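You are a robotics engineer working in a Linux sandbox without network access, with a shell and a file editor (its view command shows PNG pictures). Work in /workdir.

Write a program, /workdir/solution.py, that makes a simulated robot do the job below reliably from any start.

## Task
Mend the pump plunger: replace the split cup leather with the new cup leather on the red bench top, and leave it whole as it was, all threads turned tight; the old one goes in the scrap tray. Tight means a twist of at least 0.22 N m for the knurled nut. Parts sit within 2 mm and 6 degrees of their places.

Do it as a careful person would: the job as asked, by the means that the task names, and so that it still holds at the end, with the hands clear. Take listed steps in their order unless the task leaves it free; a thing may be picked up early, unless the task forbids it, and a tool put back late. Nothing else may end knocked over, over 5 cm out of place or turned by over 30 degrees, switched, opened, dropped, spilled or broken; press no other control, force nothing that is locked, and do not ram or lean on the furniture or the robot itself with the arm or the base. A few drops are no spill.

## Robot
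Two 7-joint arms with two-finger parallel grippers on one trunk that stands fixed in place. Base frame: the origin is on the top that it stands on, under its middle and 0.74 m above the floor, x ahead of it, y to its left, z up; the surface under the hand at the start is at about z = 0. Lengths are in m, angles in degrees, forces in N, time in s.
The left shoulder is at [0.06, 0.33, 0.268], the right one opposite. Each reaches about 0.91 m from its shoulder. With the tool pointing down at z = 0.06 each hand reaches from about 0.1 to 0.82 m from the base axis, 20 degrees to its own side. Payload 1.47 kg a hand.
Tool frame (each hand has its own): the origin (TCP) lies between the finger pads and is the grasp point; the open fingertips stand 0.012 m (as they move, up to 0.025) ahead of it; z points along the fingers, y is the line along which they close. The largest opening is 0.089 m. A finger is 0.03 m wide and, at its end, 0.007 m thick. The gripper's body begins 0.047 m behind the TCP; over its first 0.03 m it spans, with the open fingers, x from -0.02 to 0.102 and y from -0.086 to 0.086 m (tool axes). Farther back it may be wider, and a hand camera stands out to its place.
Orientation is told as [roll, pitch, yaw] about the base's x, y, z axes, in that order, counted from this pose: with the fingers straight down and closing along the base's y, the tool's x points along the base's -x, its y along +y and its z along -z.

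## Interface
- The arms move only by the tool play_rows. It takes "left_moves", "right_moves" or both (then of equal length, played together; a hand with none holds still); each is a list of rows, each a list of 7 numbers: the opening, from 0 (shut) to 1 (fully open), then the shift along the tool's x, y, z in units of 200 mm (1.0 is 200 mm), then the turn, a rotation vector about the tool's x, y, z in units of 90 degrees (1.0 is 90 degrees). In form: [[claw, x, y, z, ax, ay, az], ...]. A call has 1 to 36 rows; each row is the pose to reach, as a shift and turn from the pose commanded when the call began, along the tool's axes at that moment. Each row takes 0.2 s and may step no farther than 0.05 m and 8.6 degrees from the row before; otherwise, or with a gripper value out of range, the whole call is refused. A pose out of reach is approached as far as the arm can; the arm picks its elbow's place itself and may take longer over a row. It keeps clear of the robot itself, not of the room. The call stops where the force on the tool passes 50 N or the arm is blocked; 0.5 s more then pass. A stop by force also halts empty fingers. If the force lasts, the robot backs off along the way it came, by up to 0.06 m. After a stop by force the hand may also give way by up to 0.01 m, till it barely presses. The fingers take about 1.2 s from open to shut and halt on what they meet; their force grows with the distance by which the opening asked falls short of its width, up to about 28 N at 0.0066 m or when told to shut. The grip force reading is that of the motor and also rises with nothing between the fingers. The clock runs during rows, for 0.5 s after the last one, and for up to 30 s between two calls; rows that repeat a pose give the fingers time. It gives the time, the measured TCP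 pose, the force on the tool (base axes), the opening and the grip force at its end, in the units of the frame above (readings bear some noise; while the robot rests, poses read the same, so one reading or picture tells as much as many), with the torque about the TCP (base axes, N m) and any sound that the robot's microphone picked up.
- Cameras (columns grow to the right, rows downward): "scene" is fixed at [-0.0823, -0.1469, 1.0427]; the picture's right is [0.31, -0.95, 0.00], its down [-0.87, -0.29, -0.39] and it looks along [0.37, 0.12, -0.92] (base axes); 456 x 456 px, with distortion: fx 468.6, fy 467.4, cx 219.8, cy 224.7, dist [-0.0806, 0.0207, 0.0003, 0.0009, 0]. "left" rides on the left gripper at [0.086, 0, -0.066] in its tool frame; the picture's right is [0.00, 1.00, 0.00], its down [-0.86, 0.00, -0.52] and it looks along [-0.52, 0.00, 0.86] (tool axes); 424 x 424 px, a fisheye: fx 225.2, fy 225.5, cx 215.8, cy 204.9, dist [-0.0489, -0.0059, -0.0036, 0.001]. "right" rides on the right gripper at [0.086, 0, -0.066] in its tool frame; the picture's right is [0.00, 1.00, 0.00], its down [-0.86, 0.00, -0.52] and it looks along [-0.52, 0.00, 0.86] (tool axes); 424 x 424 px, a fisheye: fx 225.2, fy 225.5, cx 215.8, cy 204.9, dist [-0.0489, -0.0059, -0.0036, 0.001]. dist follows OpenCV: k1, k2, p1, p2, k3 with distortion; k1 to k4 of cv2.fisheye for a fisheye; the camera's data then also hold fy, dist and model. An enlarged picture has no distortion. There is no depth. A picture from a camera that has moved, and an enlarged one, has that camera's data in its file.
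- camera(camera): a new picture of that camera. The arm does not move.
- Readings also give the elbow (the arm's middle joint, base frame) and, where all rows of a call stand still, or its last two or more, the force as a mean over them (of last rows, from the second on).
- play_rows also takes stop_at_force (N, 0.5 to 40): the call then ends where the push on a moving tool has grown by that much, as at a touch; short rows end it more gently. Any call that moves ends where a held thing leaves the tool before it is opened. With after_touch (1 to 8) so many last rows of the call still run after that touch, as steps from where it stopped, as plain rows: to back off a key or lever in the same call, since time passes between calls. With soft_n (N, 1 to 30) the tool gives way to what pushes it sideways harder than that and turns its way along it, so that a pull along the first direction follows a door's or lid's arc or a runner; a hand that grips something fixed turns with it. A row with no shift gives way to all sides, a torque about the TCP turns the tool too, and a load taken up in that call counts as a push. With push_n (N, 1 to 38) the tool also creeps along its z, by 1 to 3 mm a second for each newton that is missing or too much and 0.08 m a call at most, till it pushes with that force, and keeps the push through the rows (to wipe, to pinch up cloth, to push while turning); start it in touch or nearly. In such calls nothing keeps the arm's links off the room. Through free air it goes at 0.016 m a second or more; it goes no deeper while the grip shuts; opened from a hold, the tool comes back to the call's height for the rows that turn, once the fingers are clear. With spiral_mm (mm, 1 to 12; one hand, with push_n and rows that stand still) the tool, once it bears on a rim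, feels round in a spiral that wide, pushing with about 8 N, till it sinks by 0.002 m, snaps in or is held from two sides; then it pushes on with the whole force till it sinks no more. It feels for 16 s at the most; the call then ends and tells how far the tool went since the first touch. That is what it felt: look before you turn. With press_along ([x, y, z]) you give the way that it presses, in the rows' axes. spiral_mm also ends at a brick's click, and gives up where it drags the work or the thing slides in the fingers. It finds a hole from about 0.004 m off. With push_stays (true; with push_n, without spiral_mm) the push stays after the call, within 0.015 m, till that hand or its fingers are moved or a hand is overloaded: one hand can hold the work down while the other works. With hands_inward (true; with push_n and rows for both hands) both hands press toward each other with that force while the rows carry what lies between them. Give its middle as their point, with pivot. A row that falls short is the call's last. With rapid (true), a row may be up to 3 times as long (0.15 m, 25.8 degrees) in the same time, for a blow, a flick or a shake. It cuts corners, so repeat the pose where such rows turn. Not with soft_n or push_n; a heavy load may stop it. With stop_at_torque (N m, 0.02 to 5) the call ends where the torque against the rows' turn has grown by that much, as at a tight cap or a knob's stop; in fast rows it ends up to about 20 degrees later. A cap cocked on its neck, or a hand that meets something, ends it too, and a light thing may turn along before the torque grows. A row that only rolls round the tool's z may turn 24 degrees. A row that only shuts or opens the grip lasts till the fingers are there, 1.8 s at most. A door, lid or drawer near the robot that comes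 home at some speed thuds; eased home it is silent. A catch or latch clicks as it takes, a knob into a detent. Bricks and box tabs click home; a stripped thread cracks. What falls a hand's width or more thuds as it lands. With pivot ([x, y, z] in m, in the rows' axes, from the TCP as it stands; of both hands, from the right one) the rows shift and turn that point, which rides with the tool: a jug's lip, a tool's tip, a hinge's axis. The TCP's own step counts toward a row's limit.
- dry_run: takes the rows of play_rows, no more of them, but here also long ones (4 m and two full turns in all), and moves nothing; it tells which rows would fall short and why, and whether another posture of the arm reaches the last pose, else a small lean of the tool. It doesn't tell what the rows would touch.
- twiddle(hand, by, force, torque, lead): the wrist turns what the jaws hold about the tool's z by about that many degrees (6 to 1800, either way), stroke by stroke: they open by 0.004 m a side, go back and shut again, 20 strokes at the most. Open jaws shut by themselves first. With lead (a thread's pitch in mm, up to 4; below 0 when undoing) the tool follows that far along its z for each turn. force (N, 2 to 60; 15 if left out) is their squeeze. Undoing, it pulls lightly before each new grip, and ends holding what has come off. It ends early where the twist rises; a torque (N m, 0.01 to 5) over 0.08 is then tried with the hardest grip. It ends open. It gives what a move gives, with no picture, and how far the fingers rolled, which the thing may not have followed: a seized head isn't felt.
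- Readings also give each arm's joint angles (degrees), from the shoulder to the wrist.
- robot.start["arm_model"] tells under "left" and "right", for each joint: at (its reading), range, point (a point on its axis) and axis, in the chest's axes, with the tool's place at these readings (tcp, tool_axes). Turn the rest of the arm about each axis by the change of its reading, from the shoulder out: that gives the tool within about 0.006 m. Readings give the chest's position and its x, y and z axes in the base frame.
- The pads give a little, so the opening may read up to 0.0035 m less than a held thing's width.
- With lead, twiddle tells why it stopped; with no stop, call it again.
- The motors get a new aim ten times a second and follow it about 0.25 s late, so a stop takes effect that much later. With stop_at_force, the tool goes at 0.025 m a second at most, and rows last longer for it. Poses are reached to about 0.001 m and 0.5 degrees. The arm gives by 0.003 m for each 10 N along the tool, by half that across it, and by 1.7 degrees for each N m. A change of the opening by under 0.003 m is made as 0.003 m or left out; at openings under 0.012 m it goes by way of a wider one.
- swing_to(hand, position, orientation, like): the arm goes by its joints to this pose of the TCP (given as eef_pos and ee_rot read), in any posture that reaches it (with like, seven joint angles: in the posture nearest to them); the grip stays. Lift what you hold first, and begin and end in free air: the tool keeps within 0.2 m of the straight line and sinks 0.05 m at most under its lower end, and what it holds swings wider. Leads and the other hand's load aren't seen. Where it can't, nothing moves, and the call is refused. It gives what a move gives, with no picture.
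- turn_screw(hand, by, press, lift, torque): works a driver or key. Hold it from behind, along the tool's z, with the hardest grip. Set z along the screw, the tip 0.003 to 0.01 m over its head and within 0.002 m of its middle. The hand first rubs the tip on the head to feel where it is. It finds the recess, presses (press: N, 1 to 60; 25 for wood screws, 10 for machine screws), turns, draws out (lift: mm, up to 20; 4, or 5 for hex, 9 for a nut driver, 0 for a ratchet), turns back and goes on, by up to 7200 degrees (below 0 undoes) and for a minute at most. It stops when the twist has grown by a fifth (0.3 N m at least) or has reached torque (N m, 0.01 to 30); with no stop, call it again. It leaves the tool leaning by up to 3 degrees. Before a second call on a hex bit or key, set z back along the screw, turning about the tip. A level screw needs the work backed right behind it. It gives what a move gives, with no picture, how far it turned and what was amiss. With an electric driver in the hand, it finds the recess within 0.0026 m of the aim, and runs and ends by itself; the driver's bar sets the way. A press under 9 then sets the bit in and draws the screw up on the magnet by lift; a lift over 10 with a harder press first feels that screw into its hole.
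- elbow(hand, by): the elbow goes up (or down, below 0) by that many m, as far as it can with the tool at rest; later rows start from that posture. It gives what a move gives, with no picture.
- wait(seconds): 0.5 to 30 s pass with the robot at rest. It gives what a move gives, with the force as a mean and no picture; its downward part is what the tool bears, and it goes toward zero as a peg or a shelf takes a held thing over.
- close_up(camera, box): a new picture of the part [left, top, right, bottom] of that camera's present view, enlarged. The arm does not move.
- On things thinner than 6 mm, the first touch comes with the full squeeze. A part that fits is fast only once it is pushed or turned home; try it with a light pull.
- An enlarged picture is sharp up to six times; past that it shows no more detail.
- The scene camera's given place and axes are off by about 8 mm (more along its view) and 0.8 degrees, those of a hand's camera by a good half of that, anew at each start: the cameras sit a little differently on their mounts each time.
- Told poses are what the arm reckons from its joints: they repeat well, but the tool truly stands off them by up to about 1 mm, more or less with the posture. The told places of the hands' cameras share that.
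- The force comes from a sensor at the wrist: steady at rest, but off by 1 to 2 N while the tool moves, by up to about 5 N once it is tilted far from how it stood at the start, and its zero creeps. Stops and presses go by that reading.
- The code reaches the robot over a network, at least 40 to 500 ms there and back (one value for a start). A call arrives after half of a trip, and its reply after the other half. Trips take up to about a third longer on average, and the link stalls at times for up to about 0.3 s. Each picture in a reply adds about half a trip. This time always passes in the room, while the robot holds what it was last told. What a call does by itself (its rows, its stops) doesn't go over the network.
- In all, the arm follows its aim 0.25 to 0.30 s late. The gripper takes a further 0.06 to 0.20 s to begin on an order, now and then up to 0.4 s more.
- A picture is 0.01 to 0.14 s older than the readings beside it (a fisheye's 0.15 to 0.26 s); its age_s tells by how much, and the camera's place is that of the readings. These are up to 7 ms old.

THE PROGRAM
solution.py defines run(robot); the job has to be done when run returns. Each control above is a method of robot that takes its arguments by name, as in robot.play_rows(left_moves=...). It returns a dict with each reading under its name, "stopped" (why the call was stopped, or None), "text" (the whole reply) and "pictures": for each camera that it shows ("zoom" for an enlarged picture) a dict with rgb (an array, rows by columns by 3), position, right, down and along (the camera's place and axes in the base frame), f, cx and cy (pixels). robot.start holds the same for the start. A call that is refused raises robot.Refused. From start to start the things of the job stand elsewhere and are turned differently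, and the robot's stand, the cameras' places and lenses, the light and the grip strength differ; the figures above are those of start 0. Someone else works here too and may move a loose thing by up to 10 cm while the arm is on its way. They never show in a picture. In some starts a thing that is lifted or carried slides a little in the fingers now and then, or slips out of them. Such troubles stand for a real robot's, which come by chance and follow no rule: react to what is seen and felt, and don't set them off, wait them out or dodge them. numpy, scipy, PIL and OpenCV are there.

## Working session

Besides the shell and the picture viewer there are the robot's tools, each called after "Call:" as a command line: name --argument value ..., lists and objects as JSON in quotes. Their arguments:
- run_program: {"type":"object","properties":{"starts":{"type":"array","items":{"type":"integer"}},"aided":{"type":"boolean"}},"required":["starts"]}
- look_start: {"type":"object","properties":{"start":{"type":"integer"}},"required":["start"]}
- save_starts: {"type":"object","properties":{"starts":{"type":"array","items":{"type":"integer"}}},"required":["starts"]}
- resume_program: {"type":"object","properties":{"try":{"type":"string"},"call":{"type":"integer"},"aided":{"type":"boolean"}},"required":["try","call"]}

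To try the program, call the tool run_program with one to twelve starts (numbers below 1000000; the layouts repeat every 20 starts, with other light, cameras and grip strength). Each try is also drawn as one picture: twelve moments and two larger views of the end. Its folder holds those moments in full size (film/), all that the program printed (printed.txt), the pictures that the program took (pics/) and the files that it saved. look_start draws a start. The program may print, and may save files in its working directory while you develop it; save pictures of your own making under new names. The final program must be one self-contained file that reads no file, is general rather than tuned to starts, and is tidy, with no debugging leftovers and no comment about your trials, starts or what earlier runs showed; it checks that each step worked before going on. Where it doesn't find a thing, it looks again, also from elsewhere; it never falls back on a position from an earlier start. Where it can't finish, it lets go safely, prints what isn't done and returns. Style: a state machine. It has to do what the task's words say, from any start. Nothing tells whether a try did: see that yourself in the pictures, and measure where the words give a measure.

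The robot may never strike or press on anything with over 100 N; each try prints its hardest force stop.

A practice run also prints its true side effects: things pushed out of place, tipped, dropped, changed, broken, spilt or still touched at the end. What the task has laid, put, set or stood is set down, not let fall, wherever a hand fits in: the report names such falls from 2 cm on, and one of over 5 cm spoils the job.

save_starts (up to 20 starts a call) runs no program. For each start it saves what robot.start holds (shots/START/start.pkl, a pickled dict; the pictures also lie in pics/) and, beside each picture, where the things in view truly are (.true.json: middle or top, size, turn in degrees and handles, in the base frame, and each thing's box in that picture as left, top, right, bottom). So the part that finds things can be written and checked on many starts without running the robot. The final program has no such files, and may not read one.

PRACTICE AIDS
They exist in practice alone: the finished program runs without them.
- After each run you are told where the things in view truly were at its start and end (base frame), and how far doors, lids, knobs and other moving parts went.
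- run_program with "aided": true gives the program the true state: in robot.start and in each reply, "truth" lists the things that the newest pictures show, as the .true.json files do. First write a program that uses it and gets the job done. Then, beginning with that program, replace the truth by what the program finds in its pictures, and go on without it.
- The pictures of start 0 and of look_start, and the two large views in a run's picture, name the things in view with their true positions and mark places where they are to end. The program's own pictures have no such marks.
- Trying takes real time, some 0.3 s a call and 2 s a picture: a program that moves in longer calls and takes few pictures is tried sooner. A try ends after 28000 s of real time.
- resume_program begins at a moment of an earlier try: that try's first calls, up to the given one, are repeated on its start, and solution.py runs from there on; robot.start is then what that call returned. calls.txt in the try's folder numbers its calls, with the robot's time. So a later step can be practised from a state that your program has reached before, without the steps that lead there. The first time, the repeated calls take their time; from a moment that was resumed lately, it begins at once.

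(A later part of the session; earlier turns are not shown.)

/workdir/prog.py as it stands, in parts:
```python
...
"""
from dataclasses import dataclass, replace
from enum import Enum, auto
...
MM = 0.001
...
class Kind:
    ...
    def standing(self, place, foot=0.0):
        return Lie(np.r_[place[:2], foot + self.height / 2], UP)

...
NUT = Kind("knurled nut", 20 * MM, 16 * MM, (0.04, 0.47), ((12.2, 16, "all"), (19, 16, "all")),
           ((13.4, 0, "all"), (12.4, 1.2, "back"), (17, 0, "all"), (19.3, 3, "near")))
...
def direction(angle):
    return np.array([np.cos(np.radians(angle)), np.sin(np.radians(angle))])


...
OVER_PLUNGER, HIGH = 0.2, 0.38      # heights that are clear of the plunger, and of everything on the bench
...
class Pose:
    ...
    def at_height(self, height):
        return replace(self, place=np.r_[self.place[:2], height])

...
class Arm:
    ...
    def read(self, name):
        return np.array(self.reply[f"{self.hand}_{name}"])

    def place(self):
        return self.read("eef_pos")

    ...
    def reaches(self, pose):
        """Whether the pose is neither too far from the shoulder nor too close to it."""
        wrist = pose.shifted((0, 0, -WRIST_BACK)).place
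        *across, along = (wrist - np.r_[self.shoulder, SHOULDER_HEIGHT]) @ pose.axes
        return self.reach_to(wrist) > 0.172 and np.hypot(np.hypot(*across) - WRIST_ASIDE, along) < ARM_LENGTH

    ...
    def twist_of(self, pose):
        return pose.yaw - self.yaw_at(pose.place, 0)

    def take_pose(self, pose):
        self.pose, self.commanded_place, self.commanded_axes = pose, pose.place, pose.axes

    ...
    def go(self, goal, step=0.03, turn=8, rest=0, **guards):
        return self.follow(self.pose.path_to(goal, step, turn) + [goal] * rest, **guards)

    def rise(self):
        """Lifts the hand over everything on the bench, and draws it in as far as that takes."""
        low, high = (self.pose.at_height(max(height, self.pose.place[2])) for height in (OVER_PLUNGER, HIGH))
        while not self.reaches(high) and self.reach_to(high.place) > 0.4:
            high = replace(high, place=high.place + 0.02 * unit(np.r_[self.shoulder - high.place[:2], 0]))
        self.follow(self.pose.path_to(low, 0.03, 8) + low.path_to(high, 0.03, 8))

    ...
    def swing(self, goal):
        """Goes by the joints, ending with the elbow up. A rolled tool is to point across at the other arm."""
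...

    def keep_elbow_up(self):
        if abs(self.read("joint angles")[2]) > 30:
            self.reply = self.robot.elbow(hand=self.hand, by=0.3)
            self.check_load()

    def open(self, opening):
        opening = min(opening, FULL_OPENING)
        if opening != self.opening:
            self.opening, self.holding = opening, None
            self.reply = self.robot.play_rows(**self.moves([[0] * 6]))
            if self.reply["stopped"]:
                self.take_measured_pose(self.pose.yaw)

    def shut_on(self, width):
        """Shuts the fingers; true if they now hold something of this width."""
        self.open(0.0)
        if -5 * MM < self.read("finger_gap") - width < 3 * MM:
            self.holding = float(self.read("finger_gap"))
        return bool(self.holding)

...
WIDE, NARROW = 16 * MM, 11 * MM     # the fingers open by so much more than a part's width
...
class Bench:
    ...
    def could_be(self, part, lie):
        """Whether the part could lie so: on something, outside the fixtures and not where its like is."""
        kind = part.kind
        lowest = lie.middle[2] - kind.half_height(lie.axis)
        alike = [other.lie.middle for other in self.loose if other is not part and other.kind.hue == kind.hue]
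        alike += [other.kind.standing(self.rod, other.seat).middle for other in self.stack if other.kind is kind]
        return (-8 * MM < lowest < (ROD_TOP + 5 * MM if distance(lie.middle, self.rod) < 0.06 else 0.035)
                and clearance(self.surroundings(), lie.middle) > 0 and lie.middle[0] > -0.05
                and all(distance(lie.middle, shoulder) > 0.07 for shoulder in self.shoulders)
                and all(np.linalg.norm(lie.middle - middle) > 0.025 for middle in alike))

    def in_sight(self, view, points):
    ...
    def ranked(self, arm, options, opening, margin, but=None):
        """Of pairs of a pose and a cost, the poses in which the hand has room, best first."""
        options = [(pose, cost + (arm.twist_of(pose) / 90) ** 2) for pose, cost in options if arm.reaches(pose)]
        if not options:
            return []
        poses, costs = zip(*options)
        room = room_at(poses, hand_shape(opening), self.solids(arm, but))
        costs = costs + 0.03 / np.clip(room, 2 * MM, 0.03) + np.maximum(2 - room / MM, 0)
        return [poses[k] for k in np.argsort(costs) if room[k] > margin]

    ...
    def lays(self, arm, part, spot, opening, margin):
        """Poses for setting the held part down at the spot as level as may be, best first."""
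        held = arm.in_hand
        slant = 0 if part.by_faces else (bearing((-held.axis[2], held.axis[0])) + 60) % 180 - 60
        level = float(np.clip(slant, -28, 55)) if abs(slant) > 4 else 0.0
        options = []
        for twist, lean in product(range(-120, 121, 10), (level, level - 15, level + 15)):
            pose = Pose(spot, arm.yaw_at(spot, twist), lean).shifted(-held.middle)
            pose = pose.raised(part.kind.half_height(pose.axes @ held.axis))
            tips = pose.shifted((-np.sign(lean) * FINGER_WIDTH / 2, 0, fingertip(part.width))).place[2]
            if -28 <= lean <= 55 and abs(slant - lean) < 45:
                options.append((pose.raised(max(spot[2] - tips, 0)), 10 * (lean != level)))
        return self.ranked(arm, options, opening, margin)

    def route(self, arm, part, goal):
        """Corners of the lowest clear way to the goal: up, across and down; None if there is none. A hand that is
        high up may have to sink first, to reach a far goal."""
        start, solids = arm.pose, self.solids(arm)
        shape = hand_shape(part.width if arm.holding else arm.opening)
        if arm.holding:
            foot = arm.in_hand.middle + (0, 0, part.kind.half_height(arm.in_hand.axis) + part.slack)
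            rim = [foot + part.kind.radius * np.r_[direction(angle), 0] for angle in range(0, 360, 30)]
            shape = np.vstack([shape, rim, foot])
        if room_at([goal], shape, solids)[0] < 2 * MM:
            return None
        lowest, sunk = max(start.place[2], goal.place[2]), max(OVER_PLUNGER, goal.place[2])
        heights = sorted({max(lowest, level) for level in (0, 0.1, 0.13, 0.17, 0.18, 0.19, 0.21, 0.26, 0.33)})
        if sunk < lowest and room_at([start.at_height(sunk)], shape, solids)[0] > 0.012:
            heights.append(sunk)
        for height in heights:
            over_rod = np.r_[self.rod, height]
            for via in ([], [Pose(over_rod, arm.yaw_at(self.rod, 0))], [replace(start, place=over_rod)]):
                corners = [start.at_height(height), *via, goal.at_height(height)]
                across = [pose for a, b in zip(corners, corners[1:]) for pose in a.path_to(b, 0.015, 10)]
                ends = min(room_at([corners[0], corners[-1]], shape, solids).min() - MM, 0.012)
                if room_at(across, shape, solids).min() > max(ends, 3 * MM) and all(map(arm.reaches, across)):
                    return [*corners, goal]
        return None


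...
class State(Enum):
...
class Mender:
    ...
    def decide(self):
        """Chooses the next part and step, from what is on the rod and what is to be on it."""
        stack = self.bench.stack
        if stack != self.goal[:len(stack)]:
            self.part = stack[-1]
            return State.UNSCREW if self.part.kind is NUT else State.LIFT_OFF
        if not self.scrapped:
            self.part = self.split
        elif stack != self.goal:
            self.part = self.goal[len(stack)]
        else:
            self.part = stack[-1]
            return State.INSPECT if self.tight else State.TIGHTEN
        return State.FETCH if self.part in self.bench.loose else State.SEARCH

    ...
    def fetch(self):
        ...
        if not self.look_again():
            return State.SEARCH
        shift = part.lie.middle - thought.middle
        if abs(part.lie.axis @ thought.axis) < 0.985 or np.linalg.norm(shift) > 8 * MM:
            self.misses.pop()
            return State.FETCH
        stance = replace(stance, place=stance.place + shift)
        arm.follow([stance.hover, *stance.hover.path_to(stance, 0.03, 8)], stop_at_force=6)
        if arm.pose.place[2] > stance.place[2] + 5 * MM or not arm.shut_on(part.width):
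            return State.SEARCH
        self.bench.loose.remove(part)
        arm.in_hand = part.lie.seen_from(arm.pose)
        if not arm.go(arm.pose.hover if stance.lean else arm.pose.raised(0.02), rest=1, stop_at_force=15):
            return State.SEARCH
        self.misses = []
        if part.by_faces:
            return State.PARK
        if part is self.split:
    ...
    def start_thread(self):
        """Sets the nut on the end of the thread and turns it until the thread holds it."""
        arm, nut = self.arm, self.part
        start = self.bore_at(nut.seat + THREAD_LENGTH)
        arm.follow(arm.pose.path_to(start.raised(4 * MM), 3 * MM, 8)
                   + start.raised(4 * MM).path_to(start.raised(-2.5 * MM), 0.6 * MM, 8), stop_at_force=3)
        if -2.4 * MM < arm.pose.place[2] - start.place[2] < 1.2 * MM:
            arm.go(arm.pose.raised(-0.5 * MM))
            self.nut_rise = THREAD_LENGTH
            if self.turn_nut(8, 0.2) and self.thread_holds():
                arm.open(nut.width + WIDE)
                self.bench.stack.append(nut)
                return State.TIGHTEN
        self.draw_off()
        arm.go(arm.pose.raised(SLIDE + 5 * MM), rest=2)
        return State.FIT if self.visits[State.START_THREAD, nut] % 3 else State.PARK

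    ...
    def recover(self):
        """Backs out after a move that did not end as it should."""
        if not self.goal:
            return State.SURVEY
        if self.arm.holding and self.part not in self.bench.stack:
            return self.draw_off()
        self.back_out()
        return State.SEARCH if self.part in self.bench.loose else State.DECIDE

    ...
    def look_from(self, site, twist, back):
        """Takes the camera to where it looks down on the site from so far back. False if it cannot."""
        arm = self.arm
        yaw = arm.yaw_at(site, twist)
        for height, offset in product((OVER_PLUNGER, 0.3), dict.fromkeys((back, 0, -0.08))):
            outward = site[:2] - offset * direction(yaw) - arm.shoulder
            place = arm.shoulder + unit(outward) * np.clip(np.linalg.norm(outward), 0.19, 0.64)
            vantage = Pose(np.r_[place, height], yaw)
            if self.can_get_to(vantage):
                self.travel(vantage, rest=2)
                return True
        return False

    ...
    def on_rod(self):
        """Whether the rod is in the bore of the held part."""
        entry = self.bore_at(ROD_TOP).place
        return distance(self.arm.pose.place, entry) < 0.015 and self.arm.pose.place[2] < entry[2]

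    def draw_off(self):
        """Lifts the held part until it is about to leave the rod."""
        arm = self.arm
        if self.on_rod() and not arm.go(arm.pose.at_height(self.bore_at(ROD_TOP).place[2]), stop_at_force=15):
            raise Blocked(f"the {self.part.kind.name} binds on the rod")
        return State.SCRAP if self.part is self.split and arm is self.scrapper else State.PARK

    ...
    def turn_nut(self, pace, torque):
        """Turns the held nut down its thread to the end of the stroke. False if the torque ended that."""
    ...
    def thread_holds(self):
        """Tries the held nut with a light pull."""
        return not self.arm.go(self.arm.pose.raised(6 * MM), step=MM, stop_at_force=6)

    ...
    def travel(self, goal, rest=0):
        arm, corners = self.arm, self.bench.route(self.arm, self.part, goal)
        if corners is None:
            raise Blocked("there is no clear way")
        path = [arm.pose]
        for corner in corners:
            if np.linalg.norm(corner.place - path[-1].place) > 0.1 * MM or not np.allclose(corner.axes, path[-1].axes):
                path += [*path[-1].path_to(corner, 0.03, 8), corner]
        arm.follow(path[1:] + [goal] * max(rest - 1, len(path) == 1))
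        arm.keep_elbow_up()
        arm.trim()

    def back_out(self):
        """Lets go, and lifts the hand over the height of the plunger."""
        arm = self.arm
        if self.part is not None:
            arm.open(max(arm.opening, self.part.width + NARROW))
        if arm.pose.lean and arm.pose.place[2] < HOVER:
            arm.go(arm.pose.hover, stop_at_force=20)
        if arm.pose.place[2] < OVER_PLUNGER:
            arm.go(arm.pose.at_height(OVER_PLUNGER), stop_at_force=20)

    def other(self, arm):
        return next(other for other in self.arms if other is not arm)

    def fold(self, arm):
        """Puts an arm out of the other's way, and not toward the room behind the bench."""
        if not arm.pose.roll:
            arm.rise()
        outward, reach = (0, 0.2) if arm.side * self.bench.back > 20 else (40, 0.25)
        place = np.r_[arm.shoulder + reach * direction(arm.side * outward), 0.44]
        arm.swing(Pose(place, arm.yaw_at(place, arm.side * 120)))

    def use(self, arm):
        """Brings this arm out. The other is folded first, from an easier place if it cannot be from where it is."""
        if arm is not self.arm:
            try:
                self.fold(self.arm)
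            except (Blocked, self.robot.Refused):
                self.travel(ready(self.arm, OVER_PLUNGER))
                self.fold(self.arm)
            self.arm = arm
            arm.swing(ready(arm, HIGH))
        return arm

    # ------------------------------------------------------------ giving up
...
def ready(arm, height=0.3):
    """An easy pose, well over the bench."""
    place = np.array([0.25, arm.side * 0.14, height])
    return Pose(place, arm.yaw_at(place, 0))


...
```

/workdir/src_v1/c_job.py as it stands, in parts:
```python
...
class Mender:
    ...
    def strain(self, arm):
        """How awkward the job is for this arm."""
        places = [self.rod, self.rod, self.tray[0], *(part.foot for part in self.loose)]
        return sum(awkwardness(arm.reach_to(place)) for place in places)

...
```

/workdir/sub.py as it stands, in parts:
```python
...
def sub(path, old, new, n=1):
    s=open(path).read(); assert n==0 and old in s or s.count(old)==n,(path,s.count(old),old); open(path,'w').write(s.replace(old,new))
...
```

```bash
cd /workdir; sed -n 1,20p src/a_vision.py; grep -n "def tilt" -A4 src/a_vision.py; cat > tmp/e4.py <<'E'
from sub import *
sub(A, 'from dataclasses import', 'from contextlib import suppress\nfrom dataclasses import')
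sub(B, '''    def keep_elbow_up(self):
''', '''    def is_contorted(self):
        """Whether the shoulder or the wrist has flipped over, which costs much of the reach."""
        joints = self.read("joint angles")
        return abs(joints[2]) > 90 or joints[5] < 0

    def keep_elbow_up(self):
''')
# other parts' places
sub(C, '''        """Whether the part could lie so: on something, outside the fixtures and not where its like is."""
''', '''        """Whether the part could lie so: on something, outside the fixtures and not where another one is."""
''')
sub(C, '''        alike = [other.lie.middle for other in self.loose if other is not part and other.kind.hue == kind.hue]
        alike += [other.kind.standing(self.rod, other.seat).middle for other in self.stack if other.kind is kind]
''', '''        others = [(other.kind, other.lie) for other in self.loose if other is not part]
        others += [(other.kind, other.kind.standing(self.rod, other.seat)) for other in self.stack]
''')
sub(C, '''                and all(np.linalg.norm(lie.middle - middle) > 0.025 for middle in alike))
''', '''                and all(np.linalg.norm(lie.middle - other.middle) > (0.025 if like.hue == kind.hue else 0.008)
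                        for like, other in others))
''')
# leans
sub(C, '''        """Of pairs of a pose and a cost, the poses in which the hand has room, best first."""
        options = [(pose, cost + (arm.twist_of(pose) / 90) ** 2) for pose, cost in options if arm.reaches(pose)]
''', '''        """Of pairs of a pose and a cost, the poses in which the hand has room, best first."""
        options = [(pose, cost + arm.strain(pose)) for pose, cost in options if arm.reaches(pose)]
''')
sub(B, '''    def take_pose(self, pose):
''', '''    def strain(self, pose):
        """A cost for twisting the wrist, and for pointing the fingers outward, which may flip it."""
        twist = self.twist_of(pose)
        return (twist / 90) ** 2 + max(pose.lean * direction(twist)[0] - 10, 0) / 2

    def take_pose(self, pose):
''')
sub(C, '''            if -28 <= lean <= 55 and abs(slant - lean) < 45:
''', '''            if lean == level or -28 <= lean <= 55 and abs(slant - lean) < 45:
''')
# tight routes
sub(C, '''    def route(self, arm, part, goal):
''', '''    def route(self, arm, part, goal, margin=0.012):
''')
sub(C, '''.min() - MM, 0.012)
''', '''.min() - MM, margin)
''')
sub(C, '''        arm, corners = self.arm, self.bench.route(self.arm, self.part, goal)
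        if corners is None:
            raise''', '''        arm = self.arm
        corners = self.bench.route(arm, self.part, goal) or self.bench.route(arm, self.part, goal, 4 * MM)
        if corners is None:
            raise''')
# decide / recover
sub(C, '''        stack = self.bench.stack
        if stack != self.goal[:len(stack)]:
''', '''        stack = self.bench.stack
        if self.arm.is_contorted():
            self.straighten()
        if stack != self.goal[:len(stack)]:
''')
sub(C, '''        """Backs out after a move that did not end as it should."""
        if not self.goal:
            return State.SURVEY
        if self.arm.holding and self.part not in self.bench.stack:
            return self.draw_off()
        self.back_out()
''', '''        """Backs out after a move that did not end as it should, so that the next try starts afresh."""
        if not self.goal:
            return State.SURVEY
        if self.arm.holding and self.part not in self.bench.stack:
            if not (self.part.kind is NUT and self.on_rod() and self.thread_holds()):
                return self.draw_off()
            self.bench.stack.append(self.part)
        self.back_out()
        self.straighten()
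''')
sub(C, '''            if self.turn_nut(8, 0.2) and self.thread_holds():
                arm.open(nut.width + WIDE)
                self.bench.stack.append(nut)
                return State.TIGHTEN
''', '''            runs_freely = self.turn_nut(8, 0.2)
            if self.thread_holds():
                arm.open(nut.width + WIDE)
                self.bench.stack.append(nut)
                return State.TIGHTEN if runs_freely else State.UNSCREW
''')
# a part on its edge
sub(C, '''        if arm.pose.place[2] > stance.place[2] + 5 * MM or not arm.shut_on(part.width):
''', '''        may_miss = 14 * MM if part.lie.tilt > 45 else 5 * MM    # a part on its edge can be held higher up
        if arm.pose.place[2] > stance.place[2] + may_miss or not arm.shut_on(part.width):
''')
# rising
sub(C, '''        if arm.pose.place[2] < OVER_PLUNGER:
            arm.go(arm.pose.at_height(OVER_PLUNGER), stop_at_force=20)
''', '''        try:
            if arm.pose.place[2] < OVER_PLUNGER:
                arm.go(arm.pose.at_height(OVER_PLUNGER), stop_at_force=20)
        except Blocked:
            self.step_aside()

    def withdraw(self):
        """Lifts the hand over everything on the bench."""
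        try:
            self.arm.rise()
        except Blocked:
            self.step_aside()
            self.arm.rise()

    def step_aside(self):
        """Takes a hand that cannot rise where it is, as under the other arm, to an easier place."""
        self.travel(ready(self.arm, self.arm.pose.place[2]))

    def straighten(self):
        """Takes the hand to an easy place high up, and the arm into its usual posture if there is a way."""
        self.withdraw()
        with suppress(Blocked):
            self.travel(ready(self.arm, HIGH))
        with suppress(self.robot.Refused):
            self.arm.swing(ready(self.arm, HIGH))
''')
sub(C, '''        """Puts an arm out of the other's way, and not toward the room behind the bench."""
        if not arm.pose.roll:
            arm.rise()
''', '''        """Puts a raised arm out of the other's way, and not toward the room behind the bench."""
''')
sub(C, '''        """Brings this arm out. The other is folded first, from an easier place if it cannot be from where it is."""
        if arm is not self.arm:
            try:
                self.fold(self.arm)
            except (Blocked, self.robot.Refused):
                self.travel(ready(self.arm, OVER_PLUNGER))
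                self.fold(self.arm)
''', '''        """Brings this arm out, once the other is folded away."""
        if arm is not self.arm:
            self.withdraw()
            self.fold(self.arm)
''')
E
PYTHONPATH=. python tmp/e4.py; ./build.sh hook hooks/drop.py; awk 'length>120' prog.py; grep -n "fold(" src/c_job.py
```

```text
"""Mends the pump plunger: the split cup leather is exchanged for the new one.

The nut is undone and the parts above the split leather are parked on the bench.
The split leather goes into the scrap tray, the stack is rebuilt round the new
leather and the nut is turned tight. Everything is found with the hand cameras.
Lengths are in m and angles in degrees, unless a name or comment says otherwise.
"""
from dataclasses import dataclass, replace
from enum import Enum, auto
from functools import cached_property
from itertools import product

import cv2
import numpy as np
from scipy.fft import fft2, ifft2
from scipy.ndimage import map_coordinates
from scipy.optimize import least_squares
from scipy.spatial.transform import Rotation

MM = 0.001
33:    def tilt(self):
34-        """How far it is from level, whichever way up."""
35-        return np.degrees(np.arccos(min(abs(self.axis[2]), 1)))
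36-
37-    @property
298:        self.fold(self.worker)
471:                self.fold(idle)
895:    def fold(self, arm):
905:            self.fold(self.arm)
```

```bash
cd /workdir && ls && cat build.sh && cat hooks/drop.py && wc -l src/*.py && ls runs | tail -20
```

```text
__pycache__
build.sh
col0.py
dev.py
devtail.py
fitstats.py
geo.py
hooks
lg.sh
mont.py
natslips.py
ortho0.py
pics
prof.py
prog.py
rp.py
runs
shots
slides.py
slides2.py
solution.py
src
src_v1
src_v2
src_v3
st.sh
start0
sub.py
surv0.py
surv1.py
t_cal.py
t_cal2.py
t_cal3.py
t_cam.py
t_fit.py
t_held.py
t_held2.py
t_seat.py
t_state.py
t_survey.py
tmp
#!/bin/bash
# ./build.sh [final | resume RUN CALL [hook.py]]
cd /workdir; cat src/a_vision.py src/b_arm.py src/c_job.py > prog.py
if [ "$1" = final ]; then cp prog.py solution.py; else cat prog.py devtail.py > solution.py; fi
if [ "$1" = resume ]; then python - <<PY >> solution.py
import pickle,zlib,base64
S=pickle.loads(zlib.decompress(open('runs/$2/states.pkl','rb').read()))
print('_RESUME=',base64.b64encode(zlib.compress(S[$3])))
PY
[ -n "$4" ] && cat $4 >> solution.py; fi
if [ "$1" = hook ]; then cat $2 >> solution.py; fi
python -c "import ast;ast.parse(open('solution.py').read())"; python -m pyflakes prog.py 2>/dev/null

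# ======== hook: deliberate drops near the rod ========
import random as _rd
_D=dict(rng=None,done=set(),state=None,t0=0,truth=None)
def _truth_of(m):
    r=m.arm.robot.play_rows(**m.arm.moves(m.arm.rows([m.arm.pose]*2))) ; m.arm.reply=r
    c=[t for t in (r.get('truth') or []) if t['name']==m.part.kind.name]
    known=[p.lie.middle for p in m.bench.loose if p is not m.part]+[p.kind.standing(m.bench.rod,p.seat).middle for p in m.bench.stack]
    c=[t for t in c if all(np.linalg.norm(np.array(t['centre'])-k)>0.02 for k in known)]
    return c[0] if c else None
_step0=Mender.step
def _step1(self,state):
    if _D['rng'] is None: _D['rng']=_rd.Random(int(abs(sum(self.robot.start['left_eef_pos'])+7*sum(self.robot.start['right_eef_pos']))*1e5))
    _D['state']=state
    if DROP_ONLY_DISASSEMBLY and self.scrapped: return State.DONE
    try: return _step0(self,state)
    except _GiveUp:
        _w('GIVEUP'); print('GAVE UP on',self.part.kind.name,_D['truth'] and (_D['truth']['centre'],_D['truth']['tilt']))
        t=_D['truth']; _D['t0']=0
        if t is None or distance(t['centre'],self.bench.rod)<0.06 or self.arm.holding: return State.DONE
        self.back_out(); self.part.lie=Lie(np.array(t['centre']),UP)
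        if self.part not in self.bench.loose: self.bench.loose.append(self.part)
        if self.part is self.split: return State.DONE
        return State.DECIDE
Mender.step=_step1
class _GiveUp(Exception): pass
_lf=Mender.look_from
def _lf1(self,*a):
    if _D['t0'] and _D['state'] is State.SEARCH and self.robot.n-_D['t0']>DROP_BUDGET: raise _GiveUp
    return _lf(self,*a)
Mender.look_from=_lf1
_travel=Mender.travel
def _travel1(self,goal,rest=0):
    arm,rng=self.arm,_D['rng']
    if _D['state'] is State.FIT and arm.holding: _travel(self,goal,rest)
    key=(self.part,_D['state'] is State.FIT)
    if arm.holding and _D['state'] in (State.PARK,State.SCRAP,State.FIT) and key not in _D['done'] and distance(arm.pose.place,self.bench.rod)<0.01:
        _D['done'].add(key)
        if rng.random()<DROP_SHARE:
            d=rng.uniform(*DROP_RANGE); way=np.r_[direction(rng.uniform(0,360)),0]
            a=arm.pose.raised(0.02 if not key[1] else 0); b=replace(a,place=a.place+d*way); c=replace(a,place=a.place+(d+0.03)*way)
            arm.go(a,rest=1); arm.go(b,step=0.01,rest=1)
            arm.holding=None; arm.opening=min(self.part.width+0.015,FULL_OPENING)
            arm.follow([b,b.path_to(c,0.016,8)[0],c,c,c,c,c,c] if rng.random()<0.5 else [b]*5+[c]*3)
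            arm.open(FULL_OPENING); arm.go(arm.pose.at_height(0.3),rest=3)
            t=_D['truth']=_truth_of(self); arm.go(c)
            rel=t and np.round((np.array(t['centre'])-np.r_[self.bench.rod,0])*1e3).astype(int).tolist()
            _w('DROP',self.part.kind.name,'d',round(d*1e3),'rel',rel,'T',t and (t['centre'],t['tilt']),'@',self.robot.n)
            print('DROP',self.part.kind.name,rel,t and t['tilt'])
            _D['t0']=self.robot.n
            self.part.lie=self.part.kind.standing(arm.place())
            raise Dropped
    return _travel(self,goal,rest)
Mender.travel=_travel1
DROP_ONLY_DISASSEMBLY=False; DROP_SHARE=0.2; DROP_RANGE=(0.002,0.07); DROP_BUDGET=250
  484 src/a_vision.py
  311 src/b_arm.py
  942 src/c_job.py
 1737 total
045_start81014
045_start81015
045_start81018
046_start81000
047_start81020
047_start81040
048_start82000
048_start82002
048_start82003
048_start82005
048_start82007
048_start82009
048_start82011
048_start82012
048_start82014
048_start82016
048_start82018
048_start82019
049_start82009
050_start82000
```

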